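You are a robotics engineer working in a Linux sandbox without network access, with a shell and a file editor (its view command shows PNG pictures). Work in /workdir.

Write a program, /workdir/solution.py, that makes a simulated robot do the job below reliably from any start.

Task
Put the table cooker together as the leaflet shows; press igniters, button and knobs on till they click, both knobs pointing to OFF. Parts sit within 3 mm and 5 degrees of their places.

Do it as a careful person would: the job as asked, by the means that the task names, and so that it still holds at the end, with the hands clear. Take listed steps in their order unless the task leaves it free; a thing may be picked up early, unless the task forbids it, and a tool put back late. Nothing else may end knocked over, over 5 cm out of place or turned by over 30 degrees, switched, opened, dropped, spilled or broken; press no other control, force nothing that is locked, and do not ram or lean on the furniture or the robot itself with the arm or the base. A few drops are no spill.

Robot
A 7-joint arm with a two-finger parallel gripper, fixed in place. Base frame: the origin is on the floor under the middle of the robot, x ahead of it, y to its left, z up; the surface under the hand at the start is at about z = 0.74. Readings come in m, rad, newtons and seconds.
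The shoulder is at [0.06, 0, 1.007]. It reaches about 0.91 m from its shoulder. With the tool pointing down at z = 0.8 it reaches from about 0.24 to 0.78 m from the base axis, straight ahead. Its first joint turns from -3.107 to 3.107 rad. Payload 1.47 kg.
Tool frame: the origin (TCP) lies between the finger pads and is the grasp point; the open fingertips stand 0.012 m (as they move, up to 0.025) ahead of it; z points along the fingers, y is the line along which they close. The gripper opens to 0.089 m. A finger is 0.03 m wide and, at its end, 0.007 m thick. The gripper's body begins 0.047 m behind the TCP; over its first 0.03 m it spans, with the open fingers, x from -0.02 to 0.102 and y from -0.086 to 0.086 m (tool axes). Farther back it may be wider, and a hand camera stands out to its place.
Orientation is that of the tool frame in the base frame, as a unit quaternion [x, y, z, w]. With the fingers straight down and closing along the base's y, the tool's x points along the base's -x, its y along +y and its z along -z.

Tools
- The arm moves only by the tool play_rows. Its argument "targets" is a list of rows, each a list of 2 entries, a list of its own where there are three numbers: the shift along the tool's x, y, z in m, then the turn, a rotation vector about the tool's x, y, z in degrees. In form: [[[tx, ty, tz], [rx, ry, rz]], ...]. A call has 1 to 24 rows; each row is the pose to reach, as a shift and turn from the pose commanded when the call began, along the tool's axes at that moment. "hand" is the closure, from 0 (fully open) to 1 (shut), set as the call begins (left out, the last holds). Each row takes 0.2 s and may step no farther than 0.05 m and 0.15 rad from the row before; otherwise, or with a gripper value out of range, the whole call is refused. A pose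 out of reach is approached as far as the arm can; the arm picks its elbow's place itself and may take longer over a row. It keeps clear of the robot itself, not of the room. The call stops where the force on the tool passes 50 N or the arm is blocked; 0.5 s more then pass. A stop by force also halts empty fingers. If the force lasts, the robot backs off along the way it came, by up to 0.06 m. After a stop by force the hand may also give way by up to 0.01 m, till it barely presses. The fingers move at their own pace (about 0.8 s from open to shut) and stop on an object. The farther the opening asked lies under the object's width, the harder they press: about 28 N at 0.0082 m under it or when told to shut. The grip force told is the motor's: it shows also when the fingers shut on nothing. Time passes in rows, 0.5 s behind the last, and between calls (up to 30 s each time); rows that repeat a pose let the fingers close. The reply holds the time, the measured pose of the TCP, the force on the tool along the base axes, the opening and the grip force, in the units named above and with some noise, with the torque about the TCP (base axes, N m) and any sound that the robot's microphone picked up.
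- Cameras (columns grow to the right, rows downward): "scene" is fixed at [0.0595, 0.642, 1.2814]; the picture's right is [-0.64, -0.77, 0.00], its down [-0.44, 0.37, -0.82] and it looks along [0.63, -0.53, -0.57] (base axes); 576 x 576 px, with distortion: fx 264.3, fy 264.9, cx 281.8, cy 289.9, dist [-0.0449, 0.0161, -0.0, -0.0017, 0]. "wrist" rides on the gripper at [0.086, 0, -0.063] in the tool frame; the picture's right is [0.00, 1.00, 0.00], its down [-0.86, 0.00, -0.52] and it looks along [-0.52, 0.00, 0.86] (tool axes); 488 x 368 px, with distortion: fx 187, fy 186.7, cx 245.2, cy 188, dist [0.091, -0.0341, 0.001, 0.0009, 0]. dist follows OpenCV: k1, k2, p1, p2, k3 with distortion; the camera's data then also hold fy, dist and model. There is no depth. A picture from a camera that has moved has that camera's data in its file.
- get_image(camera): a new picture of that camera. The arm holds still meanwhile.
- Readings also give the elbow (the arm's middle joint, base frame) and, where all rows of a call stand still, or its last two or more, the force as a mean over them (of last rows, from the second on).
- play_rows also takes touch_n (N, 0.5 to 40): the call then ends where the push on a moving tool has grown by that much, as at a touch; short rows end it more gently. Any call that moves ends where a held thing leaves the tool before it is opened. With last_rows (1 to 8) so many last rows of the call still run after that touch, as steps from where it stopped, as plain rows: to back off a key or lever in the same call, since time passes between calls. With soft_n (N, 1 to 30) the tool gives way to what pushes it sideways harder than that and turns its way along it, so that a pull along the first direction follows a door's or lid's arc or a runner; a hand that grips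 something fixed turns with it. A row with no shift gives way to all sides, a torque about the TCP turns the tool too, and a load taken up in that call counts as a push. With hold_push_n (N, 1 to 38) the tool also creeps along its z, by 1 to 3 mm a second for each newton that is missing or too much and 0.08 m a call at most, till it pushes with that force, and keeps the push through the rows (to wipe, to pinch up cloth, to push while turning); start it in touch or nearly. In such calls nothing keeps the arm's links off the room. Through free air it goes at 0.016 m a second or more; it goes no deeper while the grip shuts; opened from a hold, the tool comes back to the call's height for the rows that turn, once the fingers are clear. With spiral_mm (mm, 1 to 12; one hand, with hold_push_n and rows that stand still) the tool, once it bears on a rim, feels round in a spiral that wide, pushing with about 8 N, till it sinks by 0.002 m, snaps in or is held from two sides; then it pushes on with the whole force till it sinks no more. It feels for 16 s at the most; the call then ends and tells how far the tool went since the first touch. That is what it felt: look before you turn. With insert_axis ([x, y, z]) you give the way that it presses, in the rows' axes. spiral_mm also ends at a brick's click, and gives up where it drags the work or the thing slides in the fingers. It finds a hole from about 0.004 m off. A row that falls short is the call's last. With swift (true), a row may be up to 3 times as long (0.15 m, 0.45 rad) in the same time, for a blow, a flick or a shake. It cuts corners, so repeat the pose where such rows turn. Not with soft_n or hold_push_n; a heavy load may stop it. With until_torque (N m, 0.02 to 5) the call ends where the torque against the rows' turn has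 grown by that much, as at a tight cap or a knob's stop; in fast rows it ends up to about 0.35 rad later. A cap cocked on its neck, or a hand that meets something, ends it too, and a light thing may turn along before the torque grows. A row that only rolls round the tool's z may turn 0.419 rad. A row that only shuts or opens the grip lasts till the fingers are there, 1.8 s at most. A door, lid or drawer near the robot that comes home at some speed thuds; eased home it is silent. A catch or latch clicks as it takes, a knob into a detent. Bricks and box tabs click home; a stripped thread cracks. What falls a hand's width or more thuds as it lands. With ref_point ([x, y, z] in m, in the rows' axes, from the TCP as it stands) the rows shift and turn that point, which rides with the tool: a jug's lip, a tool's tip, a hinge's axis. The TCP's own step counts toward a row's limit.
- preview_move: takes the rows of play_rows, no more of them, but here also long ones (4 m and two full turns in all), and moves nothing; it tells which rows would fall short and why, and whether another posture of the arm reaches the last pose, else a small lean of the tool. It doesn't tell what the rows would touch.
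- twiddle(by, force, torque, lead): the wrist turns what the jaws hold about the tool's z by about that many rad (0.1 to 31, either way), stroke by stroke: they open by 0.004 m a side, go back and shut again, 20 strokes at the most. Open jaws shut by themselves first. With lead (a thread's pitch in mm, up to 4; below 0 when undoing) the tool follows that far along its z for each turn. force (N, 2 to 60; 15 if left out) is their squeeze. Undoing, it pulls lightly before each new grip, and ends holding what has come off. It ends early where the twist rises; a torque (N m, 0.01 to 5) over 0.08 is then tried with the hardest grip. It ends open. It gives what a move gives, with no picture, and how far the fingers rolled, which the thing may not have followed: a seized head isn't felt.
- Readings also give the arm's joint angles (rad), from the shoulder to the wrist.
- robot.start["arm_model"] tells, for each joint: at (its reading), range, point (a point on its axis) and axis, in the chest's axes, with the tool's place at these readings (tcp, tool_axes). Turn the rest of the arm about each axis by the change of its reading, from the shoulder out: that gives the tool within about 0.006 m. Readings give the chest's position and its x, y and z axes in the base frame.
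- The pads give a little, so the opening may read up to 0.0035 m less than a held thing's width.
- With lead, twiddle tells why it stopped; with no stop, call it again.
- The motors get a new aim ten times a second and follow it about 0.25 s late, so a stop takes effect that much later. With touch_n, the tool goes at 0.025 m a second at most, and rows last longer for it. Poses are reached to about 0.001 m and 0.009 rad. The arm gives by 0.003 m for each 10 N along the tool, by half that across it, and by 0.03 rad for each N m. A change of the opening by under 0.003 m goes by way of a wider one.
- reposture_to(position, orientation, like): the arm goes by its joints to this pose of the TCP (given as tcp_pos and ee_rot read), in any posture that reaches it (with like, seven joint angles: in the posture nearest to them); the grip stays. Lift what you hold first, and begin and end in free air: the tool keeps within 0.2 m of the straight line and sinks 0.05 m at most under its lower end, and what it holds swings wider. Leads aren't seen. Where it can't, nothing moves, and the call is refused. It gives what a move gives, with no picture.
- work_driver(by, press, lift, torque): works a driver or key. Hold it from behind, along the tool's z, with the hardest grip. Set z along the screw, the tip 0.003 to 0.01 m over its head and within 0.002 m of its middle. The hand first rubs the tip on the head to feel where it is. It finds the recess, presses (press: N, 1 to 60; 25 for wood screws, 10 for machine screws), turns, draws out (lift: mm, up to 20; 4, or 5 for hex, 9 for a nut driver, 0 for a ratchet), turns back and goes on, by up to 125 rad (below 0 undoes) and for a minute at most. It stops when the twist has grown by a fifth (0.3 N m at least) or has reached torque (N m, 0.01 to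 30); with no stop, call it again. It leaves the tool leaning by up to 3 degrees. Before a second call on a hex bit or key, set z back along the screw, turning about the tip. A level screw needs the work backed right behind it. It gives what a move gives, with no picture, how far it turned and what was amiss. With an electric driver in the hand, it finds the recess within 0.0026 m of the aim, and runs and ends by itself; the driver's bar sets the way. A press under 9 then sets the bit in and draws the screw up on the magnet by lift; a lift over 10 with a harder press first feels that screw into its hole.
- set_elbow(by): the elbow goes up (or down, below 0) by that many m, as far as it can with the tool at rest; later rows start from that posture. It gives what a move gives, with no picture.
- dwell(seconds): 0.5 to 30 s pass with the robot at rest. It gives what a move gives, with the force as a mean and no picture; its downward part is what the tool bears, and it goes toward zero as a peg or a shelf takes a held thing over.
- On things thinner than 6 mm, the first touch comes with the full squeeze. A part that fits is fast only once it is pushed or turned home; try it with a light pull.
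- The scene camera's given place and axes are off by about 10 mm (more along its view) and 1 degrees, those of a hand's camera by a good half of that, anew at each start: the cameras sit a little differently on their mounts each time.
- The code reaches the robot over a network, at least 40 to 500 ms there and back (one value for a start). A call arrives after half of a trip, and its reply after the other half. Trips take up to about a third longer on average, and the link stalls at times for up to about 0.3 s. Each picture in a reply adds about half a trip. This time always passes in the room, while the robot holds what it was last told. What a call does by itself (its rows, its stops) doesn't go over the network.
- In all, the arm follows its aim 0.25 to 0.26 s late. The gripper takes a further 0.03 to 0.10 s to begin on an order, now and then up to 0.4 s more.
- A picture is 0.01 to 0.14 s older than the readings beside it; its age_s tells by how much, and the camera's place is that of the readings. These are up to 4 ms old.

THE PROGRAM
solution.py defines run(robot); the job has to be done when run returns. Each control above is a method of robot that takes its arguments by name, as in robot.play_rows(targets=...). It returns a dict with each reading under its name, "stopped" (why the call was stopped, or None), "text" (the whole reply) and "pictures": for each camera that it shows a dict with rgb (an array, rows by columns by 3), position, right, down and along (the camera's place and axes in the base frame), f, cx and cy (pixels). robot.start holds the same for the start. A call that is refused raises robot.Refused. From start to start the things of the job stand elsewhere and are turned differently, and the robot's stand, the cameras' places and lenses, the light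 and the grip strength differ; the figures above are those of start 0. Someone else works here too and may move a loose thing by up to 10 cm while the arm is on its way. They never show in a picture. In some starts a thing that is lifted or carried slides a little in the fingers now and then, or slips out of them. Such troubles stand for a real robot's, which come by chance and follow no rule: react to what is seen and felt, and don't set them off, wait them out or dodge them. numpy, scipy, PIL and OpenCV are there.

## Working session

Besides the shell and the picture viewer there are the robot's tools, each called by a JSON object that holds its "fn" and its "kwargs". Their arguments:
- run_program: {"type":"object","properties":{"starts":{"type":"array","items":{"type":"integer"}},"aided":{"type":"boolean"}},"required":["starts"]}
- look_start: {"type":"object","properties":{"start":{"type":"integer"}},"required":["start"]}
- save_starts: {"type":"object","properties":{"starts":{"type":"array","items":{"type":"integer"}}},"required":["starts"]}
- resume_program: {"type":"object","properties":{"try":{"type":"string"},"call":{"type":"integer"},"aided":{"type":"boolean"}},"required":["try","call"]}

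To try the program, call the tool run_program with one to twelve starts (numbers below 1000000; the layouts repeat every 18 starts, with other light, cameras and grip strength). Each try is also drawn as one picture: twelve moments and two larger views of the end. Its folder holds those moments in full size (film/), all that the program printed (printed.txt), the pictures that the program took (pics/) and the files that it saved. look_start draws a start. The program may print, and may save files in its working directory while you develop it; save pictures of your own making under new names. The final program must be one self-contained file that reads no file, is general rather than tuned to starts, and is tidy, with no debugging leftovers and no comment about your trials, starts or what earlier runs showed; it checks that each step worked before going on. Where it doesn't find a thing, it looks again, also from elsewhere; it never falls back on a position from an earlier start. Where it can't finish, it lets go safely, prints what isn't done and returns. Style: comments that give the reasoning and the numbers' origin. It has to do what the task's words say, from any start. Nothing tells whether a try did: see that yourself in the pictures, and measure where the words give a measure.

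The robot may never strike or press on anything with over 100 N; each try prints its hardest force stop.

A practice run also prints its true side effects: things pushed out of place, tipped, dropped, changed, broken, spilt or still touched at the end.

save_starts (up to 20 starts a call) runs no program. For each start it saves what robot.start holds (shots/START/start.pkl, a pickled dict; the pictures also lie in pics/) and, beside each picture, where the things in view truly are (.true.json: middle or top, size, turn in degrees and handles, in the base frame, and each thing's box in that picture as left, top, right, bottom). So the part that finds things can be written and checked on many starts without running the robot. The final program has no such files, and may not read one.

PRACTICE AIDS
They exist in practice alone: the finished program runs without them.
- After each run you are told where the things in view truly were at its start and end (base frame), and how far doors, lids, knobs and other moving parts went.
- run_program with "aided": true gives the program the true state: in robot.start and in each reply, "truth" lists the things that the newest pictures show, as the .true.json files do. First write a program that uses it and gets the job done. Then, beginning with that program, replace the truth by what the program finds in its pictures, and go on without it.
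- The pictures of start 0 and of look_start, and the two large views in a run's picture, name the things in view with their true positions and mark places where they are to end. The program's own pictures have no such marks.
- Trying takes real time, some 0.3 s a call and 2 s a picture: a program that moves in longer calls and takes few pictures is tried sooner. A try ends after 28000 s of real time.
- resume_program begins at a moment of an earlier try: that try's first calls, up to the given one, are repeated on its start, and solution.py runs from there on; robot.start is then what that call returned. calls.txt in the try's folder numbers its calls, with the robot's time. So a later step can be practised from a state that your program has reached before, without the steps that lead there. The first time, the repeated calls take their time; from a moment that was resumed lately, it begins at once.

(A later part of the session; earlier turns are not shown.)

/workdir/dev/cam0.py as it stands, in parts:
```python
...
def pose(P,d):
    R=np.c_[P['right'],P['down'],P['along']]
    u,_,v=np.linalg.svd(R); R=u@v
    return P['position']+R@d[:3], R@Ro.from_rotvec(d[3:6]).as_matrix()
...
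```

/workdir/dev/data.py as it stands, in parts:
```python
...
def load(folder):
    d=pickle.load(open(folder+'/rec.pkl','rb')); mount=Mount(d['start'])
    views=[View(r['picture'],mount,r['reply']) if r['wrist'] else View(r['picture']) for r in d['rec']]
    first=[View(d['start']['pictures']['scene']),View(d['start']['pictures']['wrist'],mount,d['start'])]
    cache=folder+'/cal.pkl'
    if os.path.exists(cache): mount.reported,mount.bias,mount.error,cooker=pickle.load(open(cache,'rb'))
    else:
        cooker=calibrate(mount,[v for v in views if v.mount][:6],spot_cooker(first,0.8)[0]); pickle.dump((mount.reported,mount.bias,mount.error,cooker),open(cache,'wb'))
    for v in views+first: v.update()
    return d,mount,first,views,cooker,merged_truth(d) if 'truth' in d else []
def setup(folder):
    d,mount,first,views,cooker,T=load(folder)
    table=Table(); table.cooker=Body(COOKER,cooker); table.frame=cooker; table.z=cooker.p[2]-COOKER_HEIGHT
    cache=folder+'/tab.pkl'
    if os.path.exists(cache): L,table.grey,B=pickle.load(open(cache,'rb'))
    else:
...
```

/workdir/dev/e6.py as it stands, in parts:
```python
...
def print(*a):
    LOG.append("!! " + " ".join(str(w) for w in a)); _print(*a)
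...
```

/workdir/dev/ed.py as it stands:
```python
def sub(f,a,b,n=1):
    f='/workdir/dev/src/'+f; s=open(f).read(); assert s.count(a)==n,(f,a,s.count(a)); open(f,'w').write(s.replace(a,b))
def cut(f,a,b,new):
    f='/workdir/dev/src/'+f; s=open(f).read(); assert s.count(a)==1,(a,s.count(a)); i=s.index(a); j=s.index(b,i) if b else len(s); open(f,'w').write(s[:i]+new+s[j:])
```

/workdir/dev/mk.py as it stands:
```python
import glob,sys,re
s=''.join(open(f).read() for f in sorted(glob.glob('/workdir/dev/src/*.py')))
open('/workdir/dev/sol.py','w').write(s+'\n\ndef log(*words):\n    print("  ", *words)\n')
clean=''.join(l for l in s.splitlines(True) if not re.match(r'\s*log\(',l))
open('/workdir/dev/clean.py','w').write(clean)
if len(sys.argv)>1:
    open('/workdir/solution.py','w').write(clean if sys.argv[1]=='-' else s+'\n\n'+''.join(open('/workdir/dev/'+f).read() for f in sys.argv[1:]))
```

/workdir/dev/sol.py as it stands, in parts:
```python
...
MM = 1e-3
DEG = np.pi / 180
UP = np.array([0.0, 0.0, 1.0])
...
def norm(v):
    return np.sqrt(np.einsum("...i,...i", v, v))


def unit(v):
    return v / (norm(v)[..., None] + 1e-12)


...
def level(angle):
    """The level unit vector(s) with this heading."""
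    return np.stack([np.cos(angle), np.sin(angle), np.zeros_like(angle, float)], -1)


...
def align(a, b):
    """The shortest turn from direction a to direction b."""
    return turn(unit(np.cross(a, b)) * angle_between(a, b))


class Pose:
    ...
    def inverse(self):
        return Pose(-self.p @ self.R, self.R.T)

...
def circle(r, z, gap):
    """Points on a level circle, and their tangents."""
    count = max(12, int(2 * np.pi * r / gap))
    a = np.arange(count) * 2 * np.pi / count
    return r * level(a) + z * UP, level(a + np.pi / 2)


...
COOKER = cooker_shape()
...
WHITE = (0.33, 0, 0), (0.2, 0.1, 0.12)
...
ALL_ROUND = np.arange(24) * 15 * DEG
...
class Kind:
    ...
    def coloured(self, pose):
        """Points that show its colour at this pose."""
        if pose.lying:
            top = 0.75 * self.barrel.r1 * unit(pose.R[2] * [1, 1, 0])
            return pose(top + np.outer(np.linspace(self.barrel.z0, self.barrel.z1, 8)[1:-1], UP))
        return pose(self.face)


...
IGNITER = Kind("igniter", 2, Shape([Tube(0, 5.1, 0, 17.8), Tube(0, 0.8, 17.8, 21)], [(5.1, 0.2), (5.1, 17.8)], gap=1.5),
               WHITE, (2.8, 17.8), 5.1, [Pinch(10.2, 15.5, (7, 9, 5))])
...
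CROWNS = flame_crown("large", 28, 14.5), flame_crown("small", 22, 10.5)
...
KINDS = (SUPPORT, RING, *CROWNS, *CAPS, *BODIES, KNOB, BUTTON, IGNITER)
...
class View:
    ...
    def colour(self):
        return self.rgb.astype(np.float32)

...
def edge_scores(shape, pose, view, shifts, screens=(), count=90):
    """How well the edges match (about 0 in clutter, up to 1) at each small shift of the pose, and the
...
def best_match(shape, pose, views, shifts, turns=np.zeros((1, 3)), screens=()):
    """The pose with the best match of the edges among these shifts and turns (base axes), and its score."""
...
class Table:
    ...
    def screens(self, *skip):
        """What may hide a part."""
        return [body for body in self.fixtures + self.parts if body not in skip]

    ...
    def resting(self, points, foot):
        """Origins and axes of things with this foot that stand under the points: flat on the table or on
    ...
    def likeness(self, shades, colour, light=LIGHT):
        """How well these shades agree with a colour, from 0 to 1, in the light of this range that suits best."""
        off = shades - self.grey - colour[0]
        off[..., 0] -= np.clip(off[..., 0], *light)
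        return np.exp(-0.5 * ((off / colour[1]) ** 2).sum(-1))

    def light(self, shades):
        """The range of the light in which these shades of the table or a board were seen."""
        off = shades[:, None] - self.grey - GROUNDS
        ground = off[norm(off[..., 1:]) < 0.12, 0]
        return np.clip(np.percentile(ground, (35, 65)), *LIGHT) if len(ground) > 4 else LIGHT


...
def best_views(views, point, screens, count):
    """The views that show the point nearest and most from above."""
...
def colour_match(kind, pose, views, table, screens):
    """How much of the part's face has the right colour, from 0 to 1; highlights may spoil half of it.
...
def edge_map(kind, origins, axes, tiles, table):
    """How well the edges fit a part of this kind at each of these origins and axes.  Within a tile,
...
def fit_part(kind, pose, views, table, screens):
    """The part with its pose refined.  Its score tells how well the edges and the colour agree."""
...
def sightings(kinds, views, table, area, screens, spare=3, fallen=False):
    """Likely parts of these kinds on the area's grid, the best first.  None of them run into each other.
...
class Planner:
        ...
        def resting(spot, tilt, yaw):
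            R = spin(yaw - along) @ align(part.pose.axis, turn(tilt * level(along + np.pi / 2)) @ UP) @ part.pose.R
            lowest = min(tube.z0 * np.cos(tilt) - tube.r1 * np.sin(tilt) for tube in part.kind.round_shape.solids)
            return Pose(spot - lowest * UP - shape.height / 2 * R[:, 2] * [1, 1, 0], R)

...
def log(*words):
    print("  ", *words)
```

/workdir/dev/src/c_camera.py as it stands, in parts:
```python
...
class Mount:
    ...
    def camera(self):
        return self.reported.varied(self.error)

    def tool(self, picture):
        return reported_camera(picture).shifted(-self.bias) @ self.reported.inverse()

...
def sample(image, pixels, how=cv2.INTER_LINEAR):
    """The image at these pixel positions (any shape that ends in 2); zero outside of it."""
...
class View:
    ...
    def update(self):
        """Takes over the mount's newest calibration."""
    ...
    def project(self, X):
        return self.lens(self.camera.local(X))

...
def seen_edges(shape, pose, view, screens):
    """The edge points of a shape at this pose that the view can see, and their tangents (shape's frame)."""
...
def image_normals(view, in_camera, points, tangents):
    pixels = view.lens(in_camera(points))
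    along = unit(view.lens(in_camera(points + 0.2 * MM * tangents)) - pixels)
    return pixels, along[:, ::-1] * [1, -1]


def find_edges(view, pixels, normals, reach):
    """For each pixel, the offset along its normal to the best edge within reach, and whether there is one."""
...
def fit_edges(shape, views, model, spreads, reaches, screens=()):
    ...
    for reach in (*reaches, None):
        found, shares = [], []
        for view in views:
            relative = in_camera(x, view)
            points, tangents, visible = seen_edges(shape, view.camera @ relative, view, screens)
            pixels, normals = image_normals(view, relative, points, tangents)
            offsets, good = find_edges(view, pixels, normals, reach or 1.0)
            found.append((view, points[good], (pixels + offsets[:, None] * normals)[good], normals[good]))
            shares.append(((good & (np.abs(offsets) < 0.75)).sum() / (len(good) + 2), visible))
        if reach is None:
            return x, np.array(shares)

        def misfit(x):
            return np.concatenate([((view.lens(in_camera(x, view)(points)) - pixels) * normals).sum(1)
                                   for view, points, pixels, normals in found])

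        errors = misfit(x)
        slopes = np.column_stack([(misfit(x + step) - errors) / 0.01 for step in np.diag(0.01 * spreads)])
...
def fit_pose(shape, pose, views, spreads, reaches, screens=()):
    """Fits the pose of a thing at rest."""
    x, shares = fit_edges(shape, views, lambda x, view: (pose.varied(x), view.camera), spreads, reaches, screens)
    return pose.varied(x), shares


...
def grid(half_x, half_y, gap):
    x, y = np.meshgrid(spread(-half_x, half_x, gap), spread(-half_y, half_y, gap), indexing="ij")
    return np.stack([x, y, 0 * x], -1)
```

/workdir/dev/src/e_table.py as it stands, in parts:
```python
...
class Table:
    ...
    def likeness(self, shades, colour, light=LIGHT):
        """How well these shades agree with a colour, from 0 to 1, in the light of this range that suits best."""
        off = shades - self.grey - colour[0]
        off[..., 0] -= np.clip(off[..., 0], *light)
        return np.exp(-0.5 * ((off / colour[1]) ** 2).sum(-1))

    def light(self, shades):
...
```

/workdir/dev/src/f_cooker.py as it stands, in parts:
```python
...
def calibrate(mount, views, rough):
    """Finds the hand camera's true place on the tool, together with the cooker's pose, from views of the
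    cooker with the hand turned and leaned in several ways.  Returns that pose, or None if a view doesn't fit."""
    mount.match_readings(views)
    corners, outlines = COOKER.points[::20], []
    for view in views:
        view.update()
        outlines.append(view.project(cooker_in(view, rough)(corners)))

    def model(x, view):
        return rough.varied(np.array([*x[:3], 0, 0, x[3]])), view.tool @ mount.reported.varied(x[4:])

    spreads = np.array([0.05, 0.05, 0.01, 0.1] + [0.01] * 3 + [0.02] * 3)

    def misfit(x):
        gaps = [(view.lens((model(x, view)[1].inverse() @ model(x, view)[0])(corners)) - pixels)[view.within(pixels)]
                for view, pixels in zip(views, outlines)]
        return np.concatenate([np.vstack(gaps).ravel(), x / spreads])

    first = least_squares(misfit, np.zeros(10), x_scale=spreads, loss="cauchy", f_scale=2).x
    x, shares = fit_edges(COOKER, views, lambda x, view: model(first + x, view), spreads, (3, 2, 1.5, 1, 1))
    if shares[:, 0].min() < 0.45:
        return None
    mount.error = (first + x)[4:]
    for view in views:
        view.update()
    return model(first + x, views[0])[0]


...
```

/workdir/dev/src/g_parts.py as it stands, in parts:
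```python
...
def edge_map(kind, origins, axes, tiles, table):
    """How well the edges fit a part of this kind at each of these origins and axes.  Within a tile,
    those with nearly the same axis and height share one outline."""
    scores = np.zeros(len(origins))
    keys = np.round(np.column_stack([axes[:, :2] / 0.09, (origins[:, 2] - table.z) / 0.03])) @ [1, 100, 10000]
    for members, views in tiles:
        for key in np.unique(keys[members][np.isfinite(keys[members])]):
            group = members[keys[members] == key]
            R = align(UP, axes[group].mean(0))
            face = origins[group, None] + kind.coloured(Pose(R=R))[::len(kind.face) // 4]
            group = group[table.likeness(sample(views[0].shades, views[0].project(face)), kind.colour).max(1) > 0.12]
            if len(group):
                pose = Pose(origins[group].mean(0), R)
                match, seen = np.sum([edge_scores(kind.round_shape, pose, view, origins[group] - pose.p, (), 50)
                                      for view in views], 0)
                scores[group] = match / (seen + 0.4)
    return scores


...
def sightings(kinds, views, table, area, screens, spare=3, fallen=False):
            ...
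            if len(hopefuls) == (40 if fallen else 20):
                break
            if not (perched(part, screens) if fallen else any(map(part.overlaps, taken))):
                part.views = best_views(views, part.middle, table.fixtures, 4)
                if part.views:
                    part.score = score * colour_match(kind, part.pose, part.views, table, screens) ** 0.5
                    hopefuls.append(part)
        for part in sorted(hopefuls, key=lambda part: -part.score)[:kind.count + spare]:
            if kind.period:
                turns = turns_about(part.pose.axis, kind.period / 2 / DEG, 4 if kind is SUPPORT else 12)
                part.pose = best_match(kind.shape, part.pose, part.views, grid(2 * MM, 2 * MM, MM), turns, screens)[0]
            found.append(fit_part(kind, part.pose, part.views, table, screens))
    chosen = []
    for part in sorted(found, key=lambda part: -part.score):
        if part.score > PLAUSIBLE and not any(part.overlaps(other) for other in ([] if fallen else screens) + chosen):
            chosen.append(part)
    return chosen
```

```bash
cd /workdir/dev; export OMP_NUM_THREADS=1 OPENBLAS_NUM_THREADS=1; cat > /tmp/a7.py <<'E'
from data import *
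import re,gc
for run in sorted(glob.glob('/workdir/runs/026_*')):
    d,mount,W,table,T=setup(run)
    sh=fit_pose(COOKER,table.cooker.pose,W[:6],[1e-6]*6,(1,),())[1][:,0]
    widths=[];offs=[]
    for v in W[:6]:
        pts,tan,_=seen_edges(COOKER,table.cooker.pose,v,()); px,n=image_normals(v,v.camera.inverse()@table.cooker.pose,pts,tan); o,g=find_edges(v,px,n,2.0)
        st=np.arange(-8,9)/2; prof=sample(v.tone,(px+o[:,None]*n)[g][:,None]+st[:,None]*n[g][:,None],cv2.INTER_CUBIC); sl=norm(prof[:,2:]-prof[:,:-2])
        widths+=list(sl.sum(1)/sl[:,7]/2); offs+=list(o[g])
    L=open(run+'/log.txt').read()
    hov=[float(x) for x in re.findall(r'hover .*\] \d+ [\d.]+ ([\d.]+)',L)]; seat=[float(x.split()[0]) for x in re.findall(r'seated .*\] \[(.*?)\] ',L)]; ck=[float(x) for x in re.findall(r'cooker \[.*\] ([\d.]+)',L)]
    print(run[-3:],'z',round(table.z,4),np.round(sh,2),'width',np.round(np.percentile(widths,25),2),'off',np.round(np.percentile(np.abs(offs),(50,80)),2),'hover',np.round(np.percentile(hov,(0,50)),2),'seat',np.round(np.percentile(seat,(0,50)),2),'cooker',np.round(np.percentile(ck,(0,50)),2),flush=True)
    del d,W; gc.collect()
E
PYTHONPATH=.:$PYTHONPATH timeout 570 python3 /tmp/a7.py; sed -n 1,93p src/c_camera.py
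```

```text
120 z 0.7396 [0.98 0.96 0.9  0.97 0.93 0.94] width 2.54 off [0.18 0.38] hover [0.55 0.66] seat [0.5  0.69] cooker [0.61 0.78]
126 z 0.7397 [0.98 0.96 0.97 0.98 0.96 0.99] width 2.17 off [0.13 0.28] hover [0.57 0.72] seat [0.51 0.77] cooker [0.65 0.88]
127 z 0.739 [0.83 0.87 0.77 0.88 0.84 0.84] width 3.05 off [0.3 0.6] hover [0.49 0.57] seat [0.42 0.58] cooker [0.47 0.65]
128 z 0.7397 [0.98 0.93 0.94 0.98 0.97 0.99] width 2.42 off [0.18 0.36] hover [0.54 0.69] seat [0.54 0.73] cooker [0.56 0.84]
129 z 0.7398 [0.88 0.89 0.83 0.87 0.94 0.87] width 2.91 off [0.24 0.53] hover [0.47 0.6 ] seat [0.46 0.62] cooker [0.67 0.81]
130 z 0.7395 [0.98 0.97 0.94 0.96 0.97 0.99] width 2.36 off [0.15 0.31] hover [0.53 0.7 ] seat [0.56 0.71] cooker [0.62 0.88]
131 z 0.7398 [0.96 0.95 0.94 0.97 0.96 0.99] width 2.49 off [0.16 0.33] hover [0.54 0.7 ] seat [0.48 0.72] cooker [0.66 0.78]
132 z 0.7391 [0.85 0.89 0.85 0.89 0.88 0.87] width 2.91 off [0.24 0.52] hover [0.46 0.55] seat [0.54 0.54] cooker [0.63 0.63]
137 z 0.7397 [0.96 0.97 0.95 0.98 0.98 0.96] width 2.49 off [0.17 0.35] hover [0.44 0.65] seat [0.52 0.72] cooker [0.76 0.89]


# ------------------------------------------------------------------ cameras

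def reported_camera(picture):
    u, _, v = np.linalg.svd(np.column_stack([picture["right"], picture["down"], picture["along"]]))
    return Pose(picture["position"], u @ v)


def reported_tool(reply):
    return Pose(reply["tcp_pos"], Rotation.from_quat(reply["ee_rot"]).as_matrix())


class Mount:
    """How the hand camera sits on the tool: as reported, and with the error that the calibration finds."""

    def __init__(self, start):
        self.reported = reported_tool(start).inverse() @ reported_camera(start["pictures"]["wrist"])
        self.bias = np.zeros(3)   # of the camera's reported place against the TCP's, in base axes
        self.error = np.zeros(6)  # shift and turn of the true camera, in tool axes

    @property
    def camera(self):
        return self.reported.varied(self.error)

    def tool(self, picture):
        return reported_camera(picture).shifted(-self.bias) @ self.reported.inverse()

    def match_readings(self, views):
        """Makes the tool's pose from a picture agree with the TCP readings, which steer the arm."""
        cameras = [reported_camera(view.picture) for view in views]
        R = Rotation.from_matrix([view.reading.R.T @ c.R for view, c in zip(views, cameras)]).mean().as_matrix()
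        rows = [np.hstack([c.R @ R.T, np.eye(3)]) for c in cameras] + [0.3 * np.eye(6)[3:]]
        gaps = [c.p - view.reading.p for view, c in zip(views, cameras)] + [np.zeros(3)]
        x = np.linalg.lstsq(np.vstack(rows), np.concatenate(gaps), rcond=None)[0]
        self.reported, self.bias = Pose(x[:3], R), x[3:]


def sample(image, pixels, how=cv2.INTER_LINEAR):
    """The image at these pixel positions (any shape that ends in 2); zero outside of it."""
    flat = pixels.reshape(-1, 2)
    block = np.zeros((-(-len(flat) // 512) * 512 + 512, 2), np.float32)
    block[:len(flat)] = flat
    values = cv2.remap(image, block.reshape(-1, 512, 2), None, how)
    return values.reshape(len(block), *image.shape[2:])[:len(flat)].reshape(pixels.shape[:-1] + image.shape[2:])


class View:
    """One picture with its camera.  Without a mount it is the scene camera's."""

    def __init__(self, picture, mount=None, reply=None):
        self.picture, self.mount, self.rgb = picture, mount, picture["rgb"]
        if mount:
            self.reading = reported_tool(reply)
            self.hand = gripper_shape(reply["width"])
            del self.hand.solids[2]  # the camera's own housing
        self.update()

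    def update(self):
        """Takes over the mount's newest calibration."""
        self.__dict__.pop("free", None)
        if self.mount:
            self.tool = self.mount.tool(self.picture)
            self.camera = self.tool @ self.mount.camera
        else:
            self.camera = reported_camera(self.picture)

    def lens(self, X):
        """Pixels of points in the camera's frame."""
        c = self.picture
        k1, k2, p1, p2, k3 = c.get("dist", np.zeros(5))
        depth = np.maximum(X[..., 2], 1e-4)
        x, y = np.clip(X[..., 0] / depth, -9, 9), np.clip(X[..., 1] / depth, -9, 9)
        r2 = np.minimum(x * x + y * y, 3.0)  # the polynomial folds back beyond the picture's corners
        gain = 1 + r2 * (k1 + r2 * (k2 + r2 * k3))
        return np.stack([c["cx"] + c["f"] * (x * gain + 2 * p1 * x * y + p2 * (r2 + 2 * x * x)),
                         c["cy"] + c.get("fy", c["f"]) * (y * gain + p1 * (r2 + 2 * y * y) + 2 * p2 * x * y)], -1)

    def project(self, X):
        return self.lens(self.camera.local(X))

    def within(self, pixels, border=3):
        return ((pixels >= border) & (pixels < np.array(self.rgb.shape[1::-1]) - border)).all(-1)

    def sees(self, X, screens=()):
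        """1 for each point that is in the picture and hidden neither by the hand nor by a screen."""
        seen = sample(self.free, self.project(X), cv2.INTER_NEAREST) * (self.camera.local(X)[..., 2] > 0.02)
        for screen in screens if seen.any() else ():
            seen *= ~screen.hides(X.reshape(-1, 3), self.camera.p).reshape(seen.shape)
        return seen

    @cached_property
    def free(self):
```

```bash
cd /workdir/dev; export OMP_NUM_THREADS=1 OPENBLAS_NUM_THREADS=1; cat > /tmp/p1.py <<'E'
from ed import *
sub('c_camera.py','''class Mount:''','''SLACK = 0.75  # pixels by which an edge may miss its model in a sharp picture


class Mount:''')
sub('c_camera.py','''        self.error = np.zeros(6)  # shift and turn of the true camera, in tool axes
''','''        self.error = np.zeros(6)  # shift and turn of the true camera, in tool axes
        self.slack = SLACK
''')
sub('c_camera.py','''            shares.append(((good & (np.abs(offsets) < 0.75)).sum() / (len(good) + 2), visible))
''','''            close = np.abs(offsets) < (view.mount.slack if view.mount else SLACK)
            shares.append(((good & close).sum() / (len(good) + 2), visible))
''')
sub('f_cooker.py','''    mount.error = (first + x)[4:]
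    for view in views:
        view.update()
    return model(first + x, views[0])[0]
''','''    pose, mount.error, scatter = model(first + x, views[0])[0], (first + x)[4:], []
    for view in views:
        view.update()
        points, tangents, _ = seen_edges(COOKER, pose, view, ())
        offsets, good = find_edges(view, *image_normals(view, view.camera.inverse() @ pose, points, tangents), 2)
        scatter += list(np.abs(offsets[good]))
    mount.slack = np.clip(2 * np.percentile(scatter, 80), SLACK, 1.1)  # a blurred picture's edges scatter more
    return pose
''')
sub('data.py'.replace('data.py','../data.py'),'''    for v in views+first: v.update()
''','''    for v in views+first: v.update()
    sc=[]
    for view in [v for v in views if v.mount][:6]:
        points, tangents, _ = seen_edges(COOKER, cooker, view, ())
        offsets, good = find_edges(view, *image_normals(view, view.camera.inverse() @ cooker, points, tangents), 2); sc+=list(np.abs(offsets[good]))
    mount.slack=np.clip(2*np.percentile(sc,80),SLACK,1.1)
''')
E
PYTHONPATH=. python3 /tmp/p1.py && python3 mk.py; cat > /tmp/a5.py <<'E'
from data import *
d,mount,W,table,T=setup('/workdir/runs/026_start132')
kind=IGNITER; screens=table.screens(); s0=mount.slack
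for slack in (0.75,s0):
  mount.slack=slack; print(slack)
  for p,pt in ((29,[0.46,-0.507,0.757]),(44,[0.46,-0.507,0.757]),(71,[0.46,-0.507,0.757]),(47,[0.54,-0.619,0.76]),(41,None),(59,None),(74,None),(24,[0.506,0.291,0.75])):
    V=W[p-3:p]
    if pt is None:
        A=np.zeros((3,3));b=np.zeros(3)
        for v in V:
            dd=v.tool.R@unit(np.array([-np.sin(25*DEG),0,np.cos(25*DEG)])); M=np.eye(3)-np.outer(dd,dd); A+=M;b+=M@v.camera.p
        pt=np.linalg.solve(A,b); pt[2]=0.755
    f=sightings([kind],V,table,np.array(pt)+grid(0.018,0.018,1.5*MM),screens,8,fallen=True)
    print(p,np.round(pt,3),[(np.round(p.middle,3).tolist(),round(p.pose.tilt/DEG),round(float(p.score),2)) for p in f],flush=True)
V=W[26:29]; R=align(UP,level(128*DEG)); pose=Pose(np.array([0.46,-0.507,table.z+0.0131])-0.0105*R[:,2],R)
around = pose(kind.shape.height / 2 * UP) + (kind.shape.radius + 7 * MM) * level(ALL_ROUND); around[:,2]=0.748
for v in V:
    g=sample(v.shades,v.project(around)); print(np.round(np.median(g,0)-table.grey,2),table.light(g))
E
PYTHONPATH=.:$PYTHONPATH timeout 570 python3 /tmp/a5.py
```

```text
0.75
29 [ 0.46  -0.507  0.757] [([0.46, -0.507, 0.752], 90, 0.27)]
44 [ 0.46  -0.507  0.757] [([0.46, -0.507, 0.752], 90, 0.28)]
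71 [ 0.46  -0.507  0.757] [([0.46, -0.507, 0.752], 90, 0.29)]
47 [ 0.54  -0.619  0.76 ] [([0.543, -0.61, 0.759], 28, 0.35), ([0.56, -0.617, 0.752], 119, 0.31)]
41 [0.506 0.155 0.755] []
59 [ 0.414 -0.084  0.755] []
74 [ 0.363 -0.607  0.755] []
24 [0.506 0.291 0.75 ] [([0.506, 0.291, 0.744], 90, 0.45)]
1.041987655311823
29 [ 0.46  -0.507  0.757] [([0.46, -0.507, 0.752], 90, 0.35)]
44 [ 0.46  -0.507  0.757] [([0.46, -0.507, 0.752], 90, 0.34)]
71 [ 0.46  -0.507  0.757] [([0.46, -0.507, 0.752], 90, 0.37)]
47 [ 0.54  -0.619  0.76 ] [([0.543, -0.61, 0.759], 28, 0.39), ([0.56, -0.617, 0.752], 119, 0.32)]
41 [0.506 0.155 0.755] [([0.517, 0.167, 0.752], 90, 0.3)]
59 [ 0.414 -0.084  0.755] []
74 [ 0.363 -0.607  0.755] []
24 [0.506 0.291 0.75 ] [([0.506, 0.291, 0.744], 90, 0.54)]
[-0.14  0.1   0.56] [-0.50021296 -0.43978419]
[0.08 0.08 0.48] [-0.31637654 -0.14813445]
[-0.12  0.1   0.58] [-0.45702698 -0.41127436]
```

```bash
cd /workdir/dev; export OMP_NUM_THREADS=1 OPENBLAS_NUM_THREADS=1; cat > /tmp/p1.py <<'E'
from ed import *
sub('e_table.py','''in the light of this range that suits best."""
        off = shades - self.grey - colour[0]
        off[..., 0] -= np.clip(off[..., 0], *light)
''','''in the light of this range that suits best.
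        Nothing is too bright to be white."""
        off = shades - self.grey - colour[0]
        off[..., 0] -= np.clip(off[..., 0], light[0], np.inf if colour is WHITE else light[1])
''')
E
PYTHONPATH=. python3 /tmp/p1.py && python3 mk.py; cat > /tmp/a8.py <<'E'
from data import *
import sys,gc
for run in sys.argv[1:]:
    d,mount,W,table,T=setup('/workdir/runs/'+run)
    area = table.cooker.pose(grid(0.31, 0.56, 2.5 * MM) + [0.06, 0, -0.045])
    f=sightings(KINDS,W[6:15]+W[:6],table,area,table.screens())
    out=[]
    for k in KINDS:
        s=[p for p in f if p.kind is k]; out.append(k.name.replace('flame ','').replace('burner ','')[:9]+' '+','.join('%d'%(100*p.score) for p in s[:k.count])+('|'+','.join('%d'%(100*p.score) for p in s[k.count:]) if s[k.count:] else ''))
    print(run[-3:],round(mount.slack,2),'; '.join(out),flush=True)
    del d,W,f; gc.collect()
E
(PYTHONPATH=.:$PYTHONPATH timeout 570 python3 /tmp/a8.py 026_start132 026_start127 026_start129 026_start137 026_start120 > /tmp/o1.txt &  PYTHONPATH=.:$PYTHONPATH timeout 570 python3 /tmp/a8.py 026_start126 026_start128 026_start130 026_start131 > /tmp/o2.txt; PYTHONPATH=.:$PYTHONPATH timeout 300 python3 /tmp/a5.py | tail -12; wait); cat /tmp/o1.txt /tmp/o2.txt
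```

```text
1.041987655311823
29 [ 0.46  -0.507  0.757] [([0.46, -0.507, 0.752], 90, 0.46)]
44 [ 0.46  -0.507  0.757] [([0.46, -0.507, 0.752], 90, 0.45)]
71 [ 0.46  -0.507  0.757] [([0.46, -0.507, 0.752], 90, 0.49)]
47 [ 0.54  -0.619  0.76 ] [([0.543, -0.61, 0.759], 28, 0.39), ([0.56, -0.617, 0.752], 119, 0.32)]
41 [0.506 0.155 0.755] [([0.517, 0.167, 0.752], 90, 0.3)]
59 [ 0.414 -0.084  0.755] []
74 [ 0.363 -0.607  0.755] []
24 [0.506 0.291 0.75 ] [([0.506, 0.291, 0.744], 90, 0.6)]
[-0.14  0.1   0.56] [-0.50021296 -0.43978419]
[0.08 0.08 0.48] [-0.31637654 -0.14813445]
[-0.12  0.1   0.58] [-0.45702698 -0.41127436]
132 1.04 pan suppo 71,65; drip ring 73,64; large cro 68; small cro 80; large cap 75; small cap 89; large bod 66; small bod 66; gas knob 61,58; spark but 85; igniter 60,51
127 1.1 pan suppo 69,68; drip ring 65,60; large cro 46; small cro 70; large cap 81; small cap 78; large bod 79; small bod 71; gas knob 60,48; spark but 80; igniter 56,53|27
129 1.05 pan suppo 65,58; drip ring 67,65; large cro 57; small cro 55; large cap 87; small cap 86; large bod 75; small bod 72; gas knob 56,55; spark but 77; igniter 62,60|35
137 0.75 pan suppo 72,67; drip ring 70,61; large cro 55; small cro 72; large cap 76; small cap 82; large bod 59; small bod 71; gas knob 63,59; spark but 80; igniter 62,41
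120 0.76 pan suppo 73,67; drip ring 69,46; large cro 61; small cro 69; large cap 72; small cap 84; large bod 60; small bod 72; gas knob 56,42; spark but 78; igniter 64,52|40
126 0.75 pan suppo 76,71; drip ring 73,72; large cro 60; small cro 69; large cap 84; small cap 85; large bod 67; small bod 76|42; gas knob 61,60; spark but 80; igniter 71,70|28,27
128 0.75 pan suppo 66,66; drip ring 67,52; large cro 56; small cro 69; large cap 65; small cap 81; large bod 72; small bod 76; gas knob 65,45; spark but 71; igniter 54,44
130 0.75 pan suppo 70,60; drip ring 66,51; large cro 69; small cro 27; large cap 79; small cap 79; large bod 74; small bod 63; gas knob 64,61; spark but 80; igniter 65,64|33
131 0.75 pan suppo 73,68; drip ring 57,55; large cro 51; small cro 53; large cap 82; small cap 83; large bod 76; small bod 74; gas knob 66,63; spark but 80; igniter 62,56
```

```bash
cd /workdir/dev; export OMP_NUM_THREADS=1 OPENBLAS_NUM_THREADS=1; grep -B2 -A3 "small flame crown" ../runs/026_start130/log.txt | cut -c1-200; cat > /tmp/a9.py <<'E'
from data import *
d,mount,W,table,T=setup('/workdir/runs/026_start130')
kind=CROWNS[1]; screens=table.screens(); pt=np.array([0.596,-0.223,table.z+0.008])
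V=best_views(W[6:15]+W[:6],pt,table.fixtures,4); I=[]
p=fit_part(kind,Pose(pt),V,table,screens)
print(np.round(p.pose.p,4),p.score,colour_match(kind,p.pose,V,table,screens),np.round(fit_pose(kind.shape,p.pose,V,[1e-5]*6,(1,),screens)[1].T,2))
f=sightings(KINDS,W[6:15]+W[:6],table,pt+grid(0.05,0.05,2.5*MM),screens)
for q in f: print(q.kind.name,np.round(q.pose.p,4),round(q.score,2))
area = table.cooker.pose(grid(0.31, 0.56, 2.5 * MM) + [0.06, 0, -0.045])
for q in sightings([kind],W[6:15]+W[:6],table,area,screens): print(q.kind.name,np.round(q.pose.p,4),round(q.score,2))
for v in V:
    print('    ',np.round(np.median(sample(v.shades,v.project(kind.coloured(p.pose))),0)-table.grey,2))
    u=v.project(p.middle); size=36; z=4
    im=v.rgb[...,::-1].copy()
    im=cv2.resize(cv2.getRectSubPix(im,(2*size,2*size),tuple(u.tolist())),None,fx=z,fy=z,interpolation=cv2.INTER_CUBIC)
    pts,tan,_=seen_edges(kind.shape,p.pose,v,screens); px,n=image_normals(v,v.camera.inverse()@p.pose,pts,tan); o,g=find_edges(v,px,n,1.0)
    for q,ok in zip(px,g&(np.abs(o)<0.75)): cv2.circle(im,tuple(np.round((q-u+size)*z).astype(int).tolist()),1,(0,160,0) if ok else (0,0,255),-1)
    I.append(im)
cv2.imwrite('/workdir/view/a.png',np.hstack(I))
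E
PYTHONPATH=.:$PYTHONPATH timeout 570 python3 /tmp/a9.py
```

```text
[204 p42 t378] seated [0.8 1.  0. ] [-0.  0. -0.] [0.56 0.59 0.61] 
[210 p45 t388] fallen [([0.596, -0.223, 0.754], 0, -89, np.float64(0.52))]
[210 p45 t388] small flame crown direct R 0.64 tilt 0 lean 0 0 roll 0.1 -0.0 [ 0.57  -0.001  0.808]
[212 p46 t401] hover [-0. -0.  0.] 0 0.52 0.53 3
[217 p46 t408] grip 42.8 44.0 [ 0.4  0.3 -0.2] [-0.2, -0.2, -0.6]
[221 p47 t413] in hand [0.56 0.33] [-0.   0.1 -0. ] [-0.1 -0.3 -0. ] 0.2
--
[401 p76 t669] seated [-0.2 -0.3  0.2] [ 0.  0. -0.] [0.7 0.7 0.7] 
[401 p76 t669] review small burner body 0
[401 p76 t669] review small flame crown 0
[401 p76 t669] review small flame cap 3
[401 p76 t669] seated [0.2 0.2 0.1] [0. 0. 0.] [0.63 0.61 0.63] 
[401 p76 t669] review right pan support 3
[ 0.5954 -0.2226  0.7476] 0.6571065574215613 0.963423655417567 [[0.59 0.71 0.85]
 [1.   1.   1.  ]]
small flame crown [ 0.5994 -0.2232  0.7475] 0.28
     [ 0.39 -0.    0.23]
     [-0.2   0.24  0.96]
     [-0.26  0.23  0.91]
```

View /workdir/view/a.png

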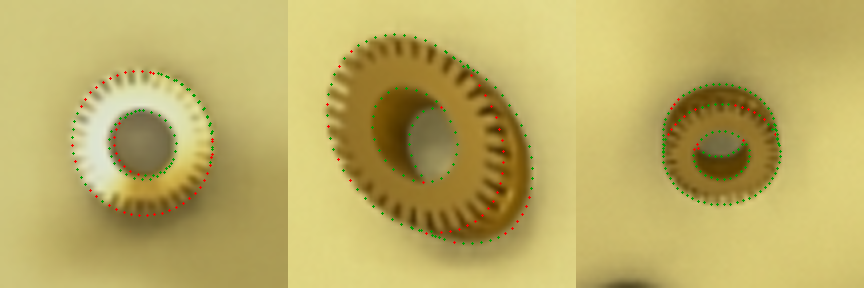

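```bash
cd /workdir/dev; export OMP_NUM_THREADS=1 OPENBLAS_NUM_THREADS=1; cat > /tmp/p1.py <<'E'
from ed import *
sub('g_parts.py','''            group = group[table.likeness(sample(views[0].shades, views[0].project(face)), kind.colour).max(1) > 0.12]
''','''            shades = np.hstack([sample(view.shades, view.project(face)) for view in views[:2]])  # one may glare
            group = group[table.likeness(shades, kind.colour).max(1) > 0.12]
''')
E
PYTHONPATH=. python3 /tmp/p1.py && python3 mk.py; time (PYTHONPATH=.:$PYTHONPATH timeout 570 python3 /tmp/a8.py 026_start132 026_start127 026_start129 026_start137 026_start120 > /tmp/o1.txt &  PYTHONPATH=.:$PYTHONPATH timeout 570 python3 /tmp/a8.py 026_start126 026_start128 026_start130 026_start131 > /tmp/o2.txt; wait); cat /tmp/o1.txt /tmp/o2.txt
```

```text
132 1.04 pan suppo 71,65; drip ring 73,64; large cro 68; small cro 80; large cap 75; small cap 89; large bod 66; small bod 66; gas knob 61,58; spark but 85; igniter 60,51
127 1.1 pan suppo 69,68; drip ring 65,60; large cro 46; small cro 70; large cap 81; small cap 78; large bod 79; small bod 71; gas knob 60,48; spark but 80; igniter 56,53|27
129 1.05 pan suppo 65,58; drip ring 67,65; large cro 57; small cro 55; large cap 87; small cap 86; large bod 75; small bod 72; gas knob 56,55; spark but 77; igniter 62,60|35
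137 0.75 pan suppo 72,67; drip ring 70,61; large cro 55; small cro 72; large cap 76; small cap 82; large bod 59; small bod 71; gas knob 63,59; spark but 80; igniter 62,41
120 0.76 pan suppo 73,67; drip ring 69,46; large cro 61; small cro 69; large cap 72; small cap 84; large bod 60; small bod 72; gas knob 56,42; spark but 78; igniter 64,52|40
126 0.75 pan suppo 76,71; drip ring 73,72; large cro 60; small cro 69; large cap 84; small cap 85; large bod 67; small bod 76|42; gas knob 61,60; spark but 80; igniter 71,70|28,27
128 0.75 pan suppo 66,66; drip ring 67,52; large cro 56; small cro 69; large cap 65; small cap 81; large bod 71; small bod 76; gas knob 65,45; spark but 71; igniter 54,44
130 0.75 pan suppo 70,60; drip ring 66,51; large cro 69; small cro 27; large cap 79; small cap 79; large bod 74; small bod 63; gas knob 64,61; spark but 80; igniter 65,64|33
131 0.75 pan suppo 73,68; drip ring 57,55; large cro 51; small cro 53; large cap 82; small cap 83; large bod 76; small bod 74; gas knob 66,63; spark but 80; igniter 62,56
real	3m38.280s
user	6m19.948s
sys	0m1.074s
```

```bash
cd /workdir/dev; export OMP_NUM_THREADS=1 OPENBLAS_NUM_THREADS=1; cat > /tmp/a9.py <<'E'
from data import *
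d,mount,W,table,T=setup('/workdir/runs/026_start130')
kind=CROWNS[1]; screens=table.screens(); pt=np.array([0.5954,-0.2226,table.z+0.008])
V=best_views(W[6:15]+W[:6],pt+0.015*UP,table.fixtures,2)
area=pt+grid(0.0075,0.005,2.5*MM); pts=area.reshape(-1,3)
o,a=table.resting(pts,kind.foot)
print(np.round(edge_map(kind,o,a,[(np.arange(len(pts)),V)],table).reshape(area.shape[:2]),2).T)
for v in V:
    m,s=edge_scores(kind.round_shape,Pose(pt),v,pts-pt,(),50); print(np.round(m.reshape(area.shape[:2]),2).T, norm(v.camera.p-pt))
    face=kind.coloured(Pose(pt))[::len(kind.face)//4]; print(np.round(table.likeness(sample(v.shades,v.project(face)),kind.colour),2))
E
PYTHONPATH=.:$PYTHONPATH timeout 570 python3 /tmp/a9.py
```

```text
[[0.2  0.22 0.2  0.14 0.14 0.13 0.07]
 [0.28 0.33 0.34 0.29 0.25 0.22 0.15]
 [0.26 0.33 0.38 0.49 0.36 0.24 0.16]
 [0.22 0.25 0.23 0.29 0.3  0.22 0.16]
 [0.15 0.18 0.16 0.12 0.14 0.12 0.1 ]]
[[0.19 0.2  0.23 0.19 0.19 0.2  0.11]
 [0.29 0.37 0.36 0.34 0.42 0.39 0.29]
 [0.32 0.43 0.44 0.54 0.5  0.43 0.34]
 [0.27 0.35 0.35 0.36 0.41 0.35 0.3 ]
 [0.18 0.2  0.2  0.19 0.2  0.23 0.19]] 0.25449142793935287
[0.13 0.1  1.   0.2 ]
[[0.29 0.32 0.26 0.13 0.13 0.12 0.07]
 [0.38 0.43 0.46 0.35 0.19 0.14 0.08]
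 [0.3  0.37 0.47 0.63 0.36 0.13 0.04]
 [0.26 0.26 0.2  0.35 0.3  0.18 0.09]
 [0.17 0.22 0.17 0.09 0.13 0.07 0.06]] 0.3111838185608278
[0.95 0.96 0.97 0.97]
```

```bash
cd /workdir/dev; export OMP_NUM_THREADS=1 OPENBLAS_NUM_THREADS=1; cat > /tmp/a9.py <<'E'
from data import *
import sol
d,mount,W,table,T=setup('/workdir/runs/026_start130')
kind=CROWNS[1]; screens=table.screens(); pt=np.array([0.596,-0.223,table.z+0.008])
_f=sol.fit_part
def f(kind,pose,views,table,screens):
    p=_f(kind,pose,views,table,screens); print('  fit',kind.name,np.round(pose.p,4),np.round(p.pose.p,4),round(p.score,2),[W.index(v) for v in views]); return p
sol.fit_part=f
_e=sol.edge_map
def e(kind,o,a,tiles,table):
    s=_e(kind,o,a,tiles,table); near=norm((o-pt)[:,:2])<0.0055
    for m,V in tiles:
        if near[m].any(): print('tile',[W.index(v) for v in V],[(np.round((o[i]-pt)[:2]/MM).astype(int).tolist(),round(float(s[i]),2)) for i in m if near[i]])
    return s
sol.edge_map=e
for q in sightings([kind],W[6:15]+W[:6],table,pt+grid(0.05,0.05,2.5*MM),screens): print(q.kind.name,np.round(q.pose.p,4),round(q.score,2))
E
PYTHONPATH=.:$PYTHONPATH timeout 570 python3 /tmp/a9.py
```

```text
tile [13, 12] [([-5, 0], 0.33), ([-3, -3], 0.34), ([-3, 0], 0.37), ([-3, 3], 0.23), ([0, -5], 0.13), ([0, -3], 0.3), ([0, 0], 0.45), ([0, 3], 0.24), ([0, 5], 0.1), ([2, -3], 0.24), ([2, 0], 0.34), ([2, 3], 0.24)]
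tile [13, 14] [([5, 0], 0.47)]
  fit small flame crown [ 0.601  -0.223   0.7475] [ 0.6001 -0.2231  0.7475] 0.26 [13, 12, 14]
```

```bash
cd /workdir/dev; export OMP_NUM_THREADS=1 OPENBLAS_NUM_THREADS=1; cat > /tmp/p1.py <<'E'
from ed import *
sub('g_parts.py','''            if kind.period:
                turns =''','''            if not fallen:  # more views than a tile's two place it better
                part.pose = best_match(kind.round_shape, part.pose, part.views, grid(5 * MM, 5 * MM, MM))[0]
            if kind.period:
                turns =''')
E
PYTHONPATH=. python3 /tmp/p1.py && python3 mk.py; time (PYTHONPATH=.:$PYTHONPATH timeout 570 python3 /tmp/a8.py 026_start132 026_start127 026_start129 026_start137 026_start120 > /tmp/o1.txt &  PYTHONPATH=.:$PYTHONPATH timeout 570 python3 /tmp/a8.py 026_start126 026_start128 026_start130 026_start131 > /tmp/o2.txt; wait); cat /tmp/o1.txt /tmp/o2.txt
```

```text
132 1.04 pan suppo 71,65; drip ring 73,64; large cro 69; small cro 80; large cap 75; small cap 89; large bod 67; small bod 67|30; gas knob 61,58; spark but 85; igniter 60,51
127 1.1 pan suppo 68,55; drip ring 65,60; large cro 46; small cro 70; large cap 81; small cap 78; large bod 80; small bod 71; gas knob 60,49; spark but 80; igniter 56,51|27
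129 1.05 pan suppo 65,58; drip ring 67,65; large cro 57; small cro 56; large cap 88; small cap 86; large bod 75; small bod 73; gas knob 56,55; spark but 77; igniter 63,59|35
137 0.75 pan suppo 72,67; drip ring 69,61; large cro 55; small cro 73; large cap 76; small cap 82; large bod 59; small bod 72; gas knob 63,59; spark but 80; igniter 61,39
120 0.76 pan suppo 73,67; drip ring 69,46; large cro 61; small cro 69; large cap 72; small cap 85; large bod 60; small bod 72; gas knob 56,42; spark but 78; igniter 64,52
126 0.75 pan suppo 76,71; drip ring 73,72; large cro 61; small cro 69; large cap 84; small cap 85; large bod 67; small bod 76|42; gas knob 61,60; spark but 80; igniter 71,71|28
128 0.75 pan suppo 66,66; drip ring 67,52; large cro 56; small cro 70; large cap 65; small cap 81; large bod 71; small bod 76; gas knob 65,45; spark but 73; igniter 55,45
130 0.75 pan suppo 70,52; drip ring 66,51; large cro 69; small cro 66; large cap 79; small cap 79; large bod 74; small bod 63; gas knob 64,61; spark but 80; igniter 65,65|32
131 0.75 pan suppo 73,68; drip ring 57,55; large cro 51; small cro 54; large cap 82; small cap 83; large bod 76; small bod 74; gas knob 66,63; spark but 80; igniter 60,56
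real	3m27.532s
user	6m6.788s
sys	0m1.139s
```

```bash
cd /workdir/dev; ls; ls src; wc -l src/*; grep -n "best_match" src/*
```

```text
cam0.py
chain.py
clean.py
crop.py
d10_6.npy
d10_9.npy
data.py
drop.py
e1.py
e2.py
e2lib.py
e3.py
e4.py
e5.py
e6.py
e7.py
e8.py
e9.py
ed.py
fit1.py
fit2.py
held.py
k1.py
k10.py
k11.py
k12.py
k2.py
k3.py
k4.py
k5.py
k6.py
k7.py
k8.py
k9.py
lib0.py
mk.py
ov.py
ovl.py
probe.py
raw.py
rec.py
rec0.py
sheet.py
short.py
sol.py
src
src_bak3
src_bak4
src_bak5
src_bak6
src_bak7
st.py
st2.py
t1.py
t10.py
t11.py
t12.py
t13.py
t14.py
t15.py
t16.py
t17.py
t18.py
t19.py
t2.py
t3.py
t4.py
t5.py
t6.pkl
t6.py
t7.py
t8.py
t9.py
v1.py
v2.py
v3.py
w1.py
w2.py
w3.py
w4.py
w5.py
w6.py
w7.py
w8.py
w9.py
a_geom.py
b_models.py
c_camera.py
d_arm.py
e_table.py
f_cooker.py
g_parts.py
h_grips.py
i_job.py
   279 src/a_geom.py
   194 src/b_models.py
   268 src/c_camera.py
   252 src/d_arm.py
   239 src/e_table.py
   126 src/f_cooker.py
   208 src/g_parts.py
   261 src/h_grips.py
   539 src/i_job.py
  2366 total
src/c_camera.py:249:def best_match(shape, pose, views, shifts, turns=np.zeros((1, 3)), screens=()):
src/f_cooker.py:48:    matches = [best_match(COOKER, rough.shifted(by * toward), [view], shifts, turns)
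src/f_cooker.py:104:    pose = best_match(LEAFLET, table.leaflet.pose, views, grid(0.03, 0.03, 2 * MM), turns_about(UP, 6, 1), screens)[0]
src/f_cooker.py:125:            pose = best_match(BOARD, pose, views, grid(0.012, 0.012, MM), turns_about(UP, 2, 0.5), table.fixtures)[0]
src/g_parts.py:199:                part.pose = best_match(kind.round_shape, part.pose, part.views, grid(5 * MM, 5 * MM, MM))[0]
src/g_parts.py:202:                part.pose = best_match(kind.shape, part.pose, part.views, grid(2 * MM, 2 * MM, MM), turns, screens)[0]
src/i_job.py:178:            fits = [fit_pose(COOKER, best_match(COOKER, start, views, shifts, turns)[0], views, FLAT, (3, 2, 1.5))
src/i_job.py:211:        start = best_match(part.shape, part.pose, [view], grid(4 * MM, 4 * MM, 0.8 * MM), screens=screens)[0]
src/i_job.py:391:        start = best_match(kind.shape, goal, views, grid(8 * MM, 8 * MM, MM), screens=screens)[0]
```

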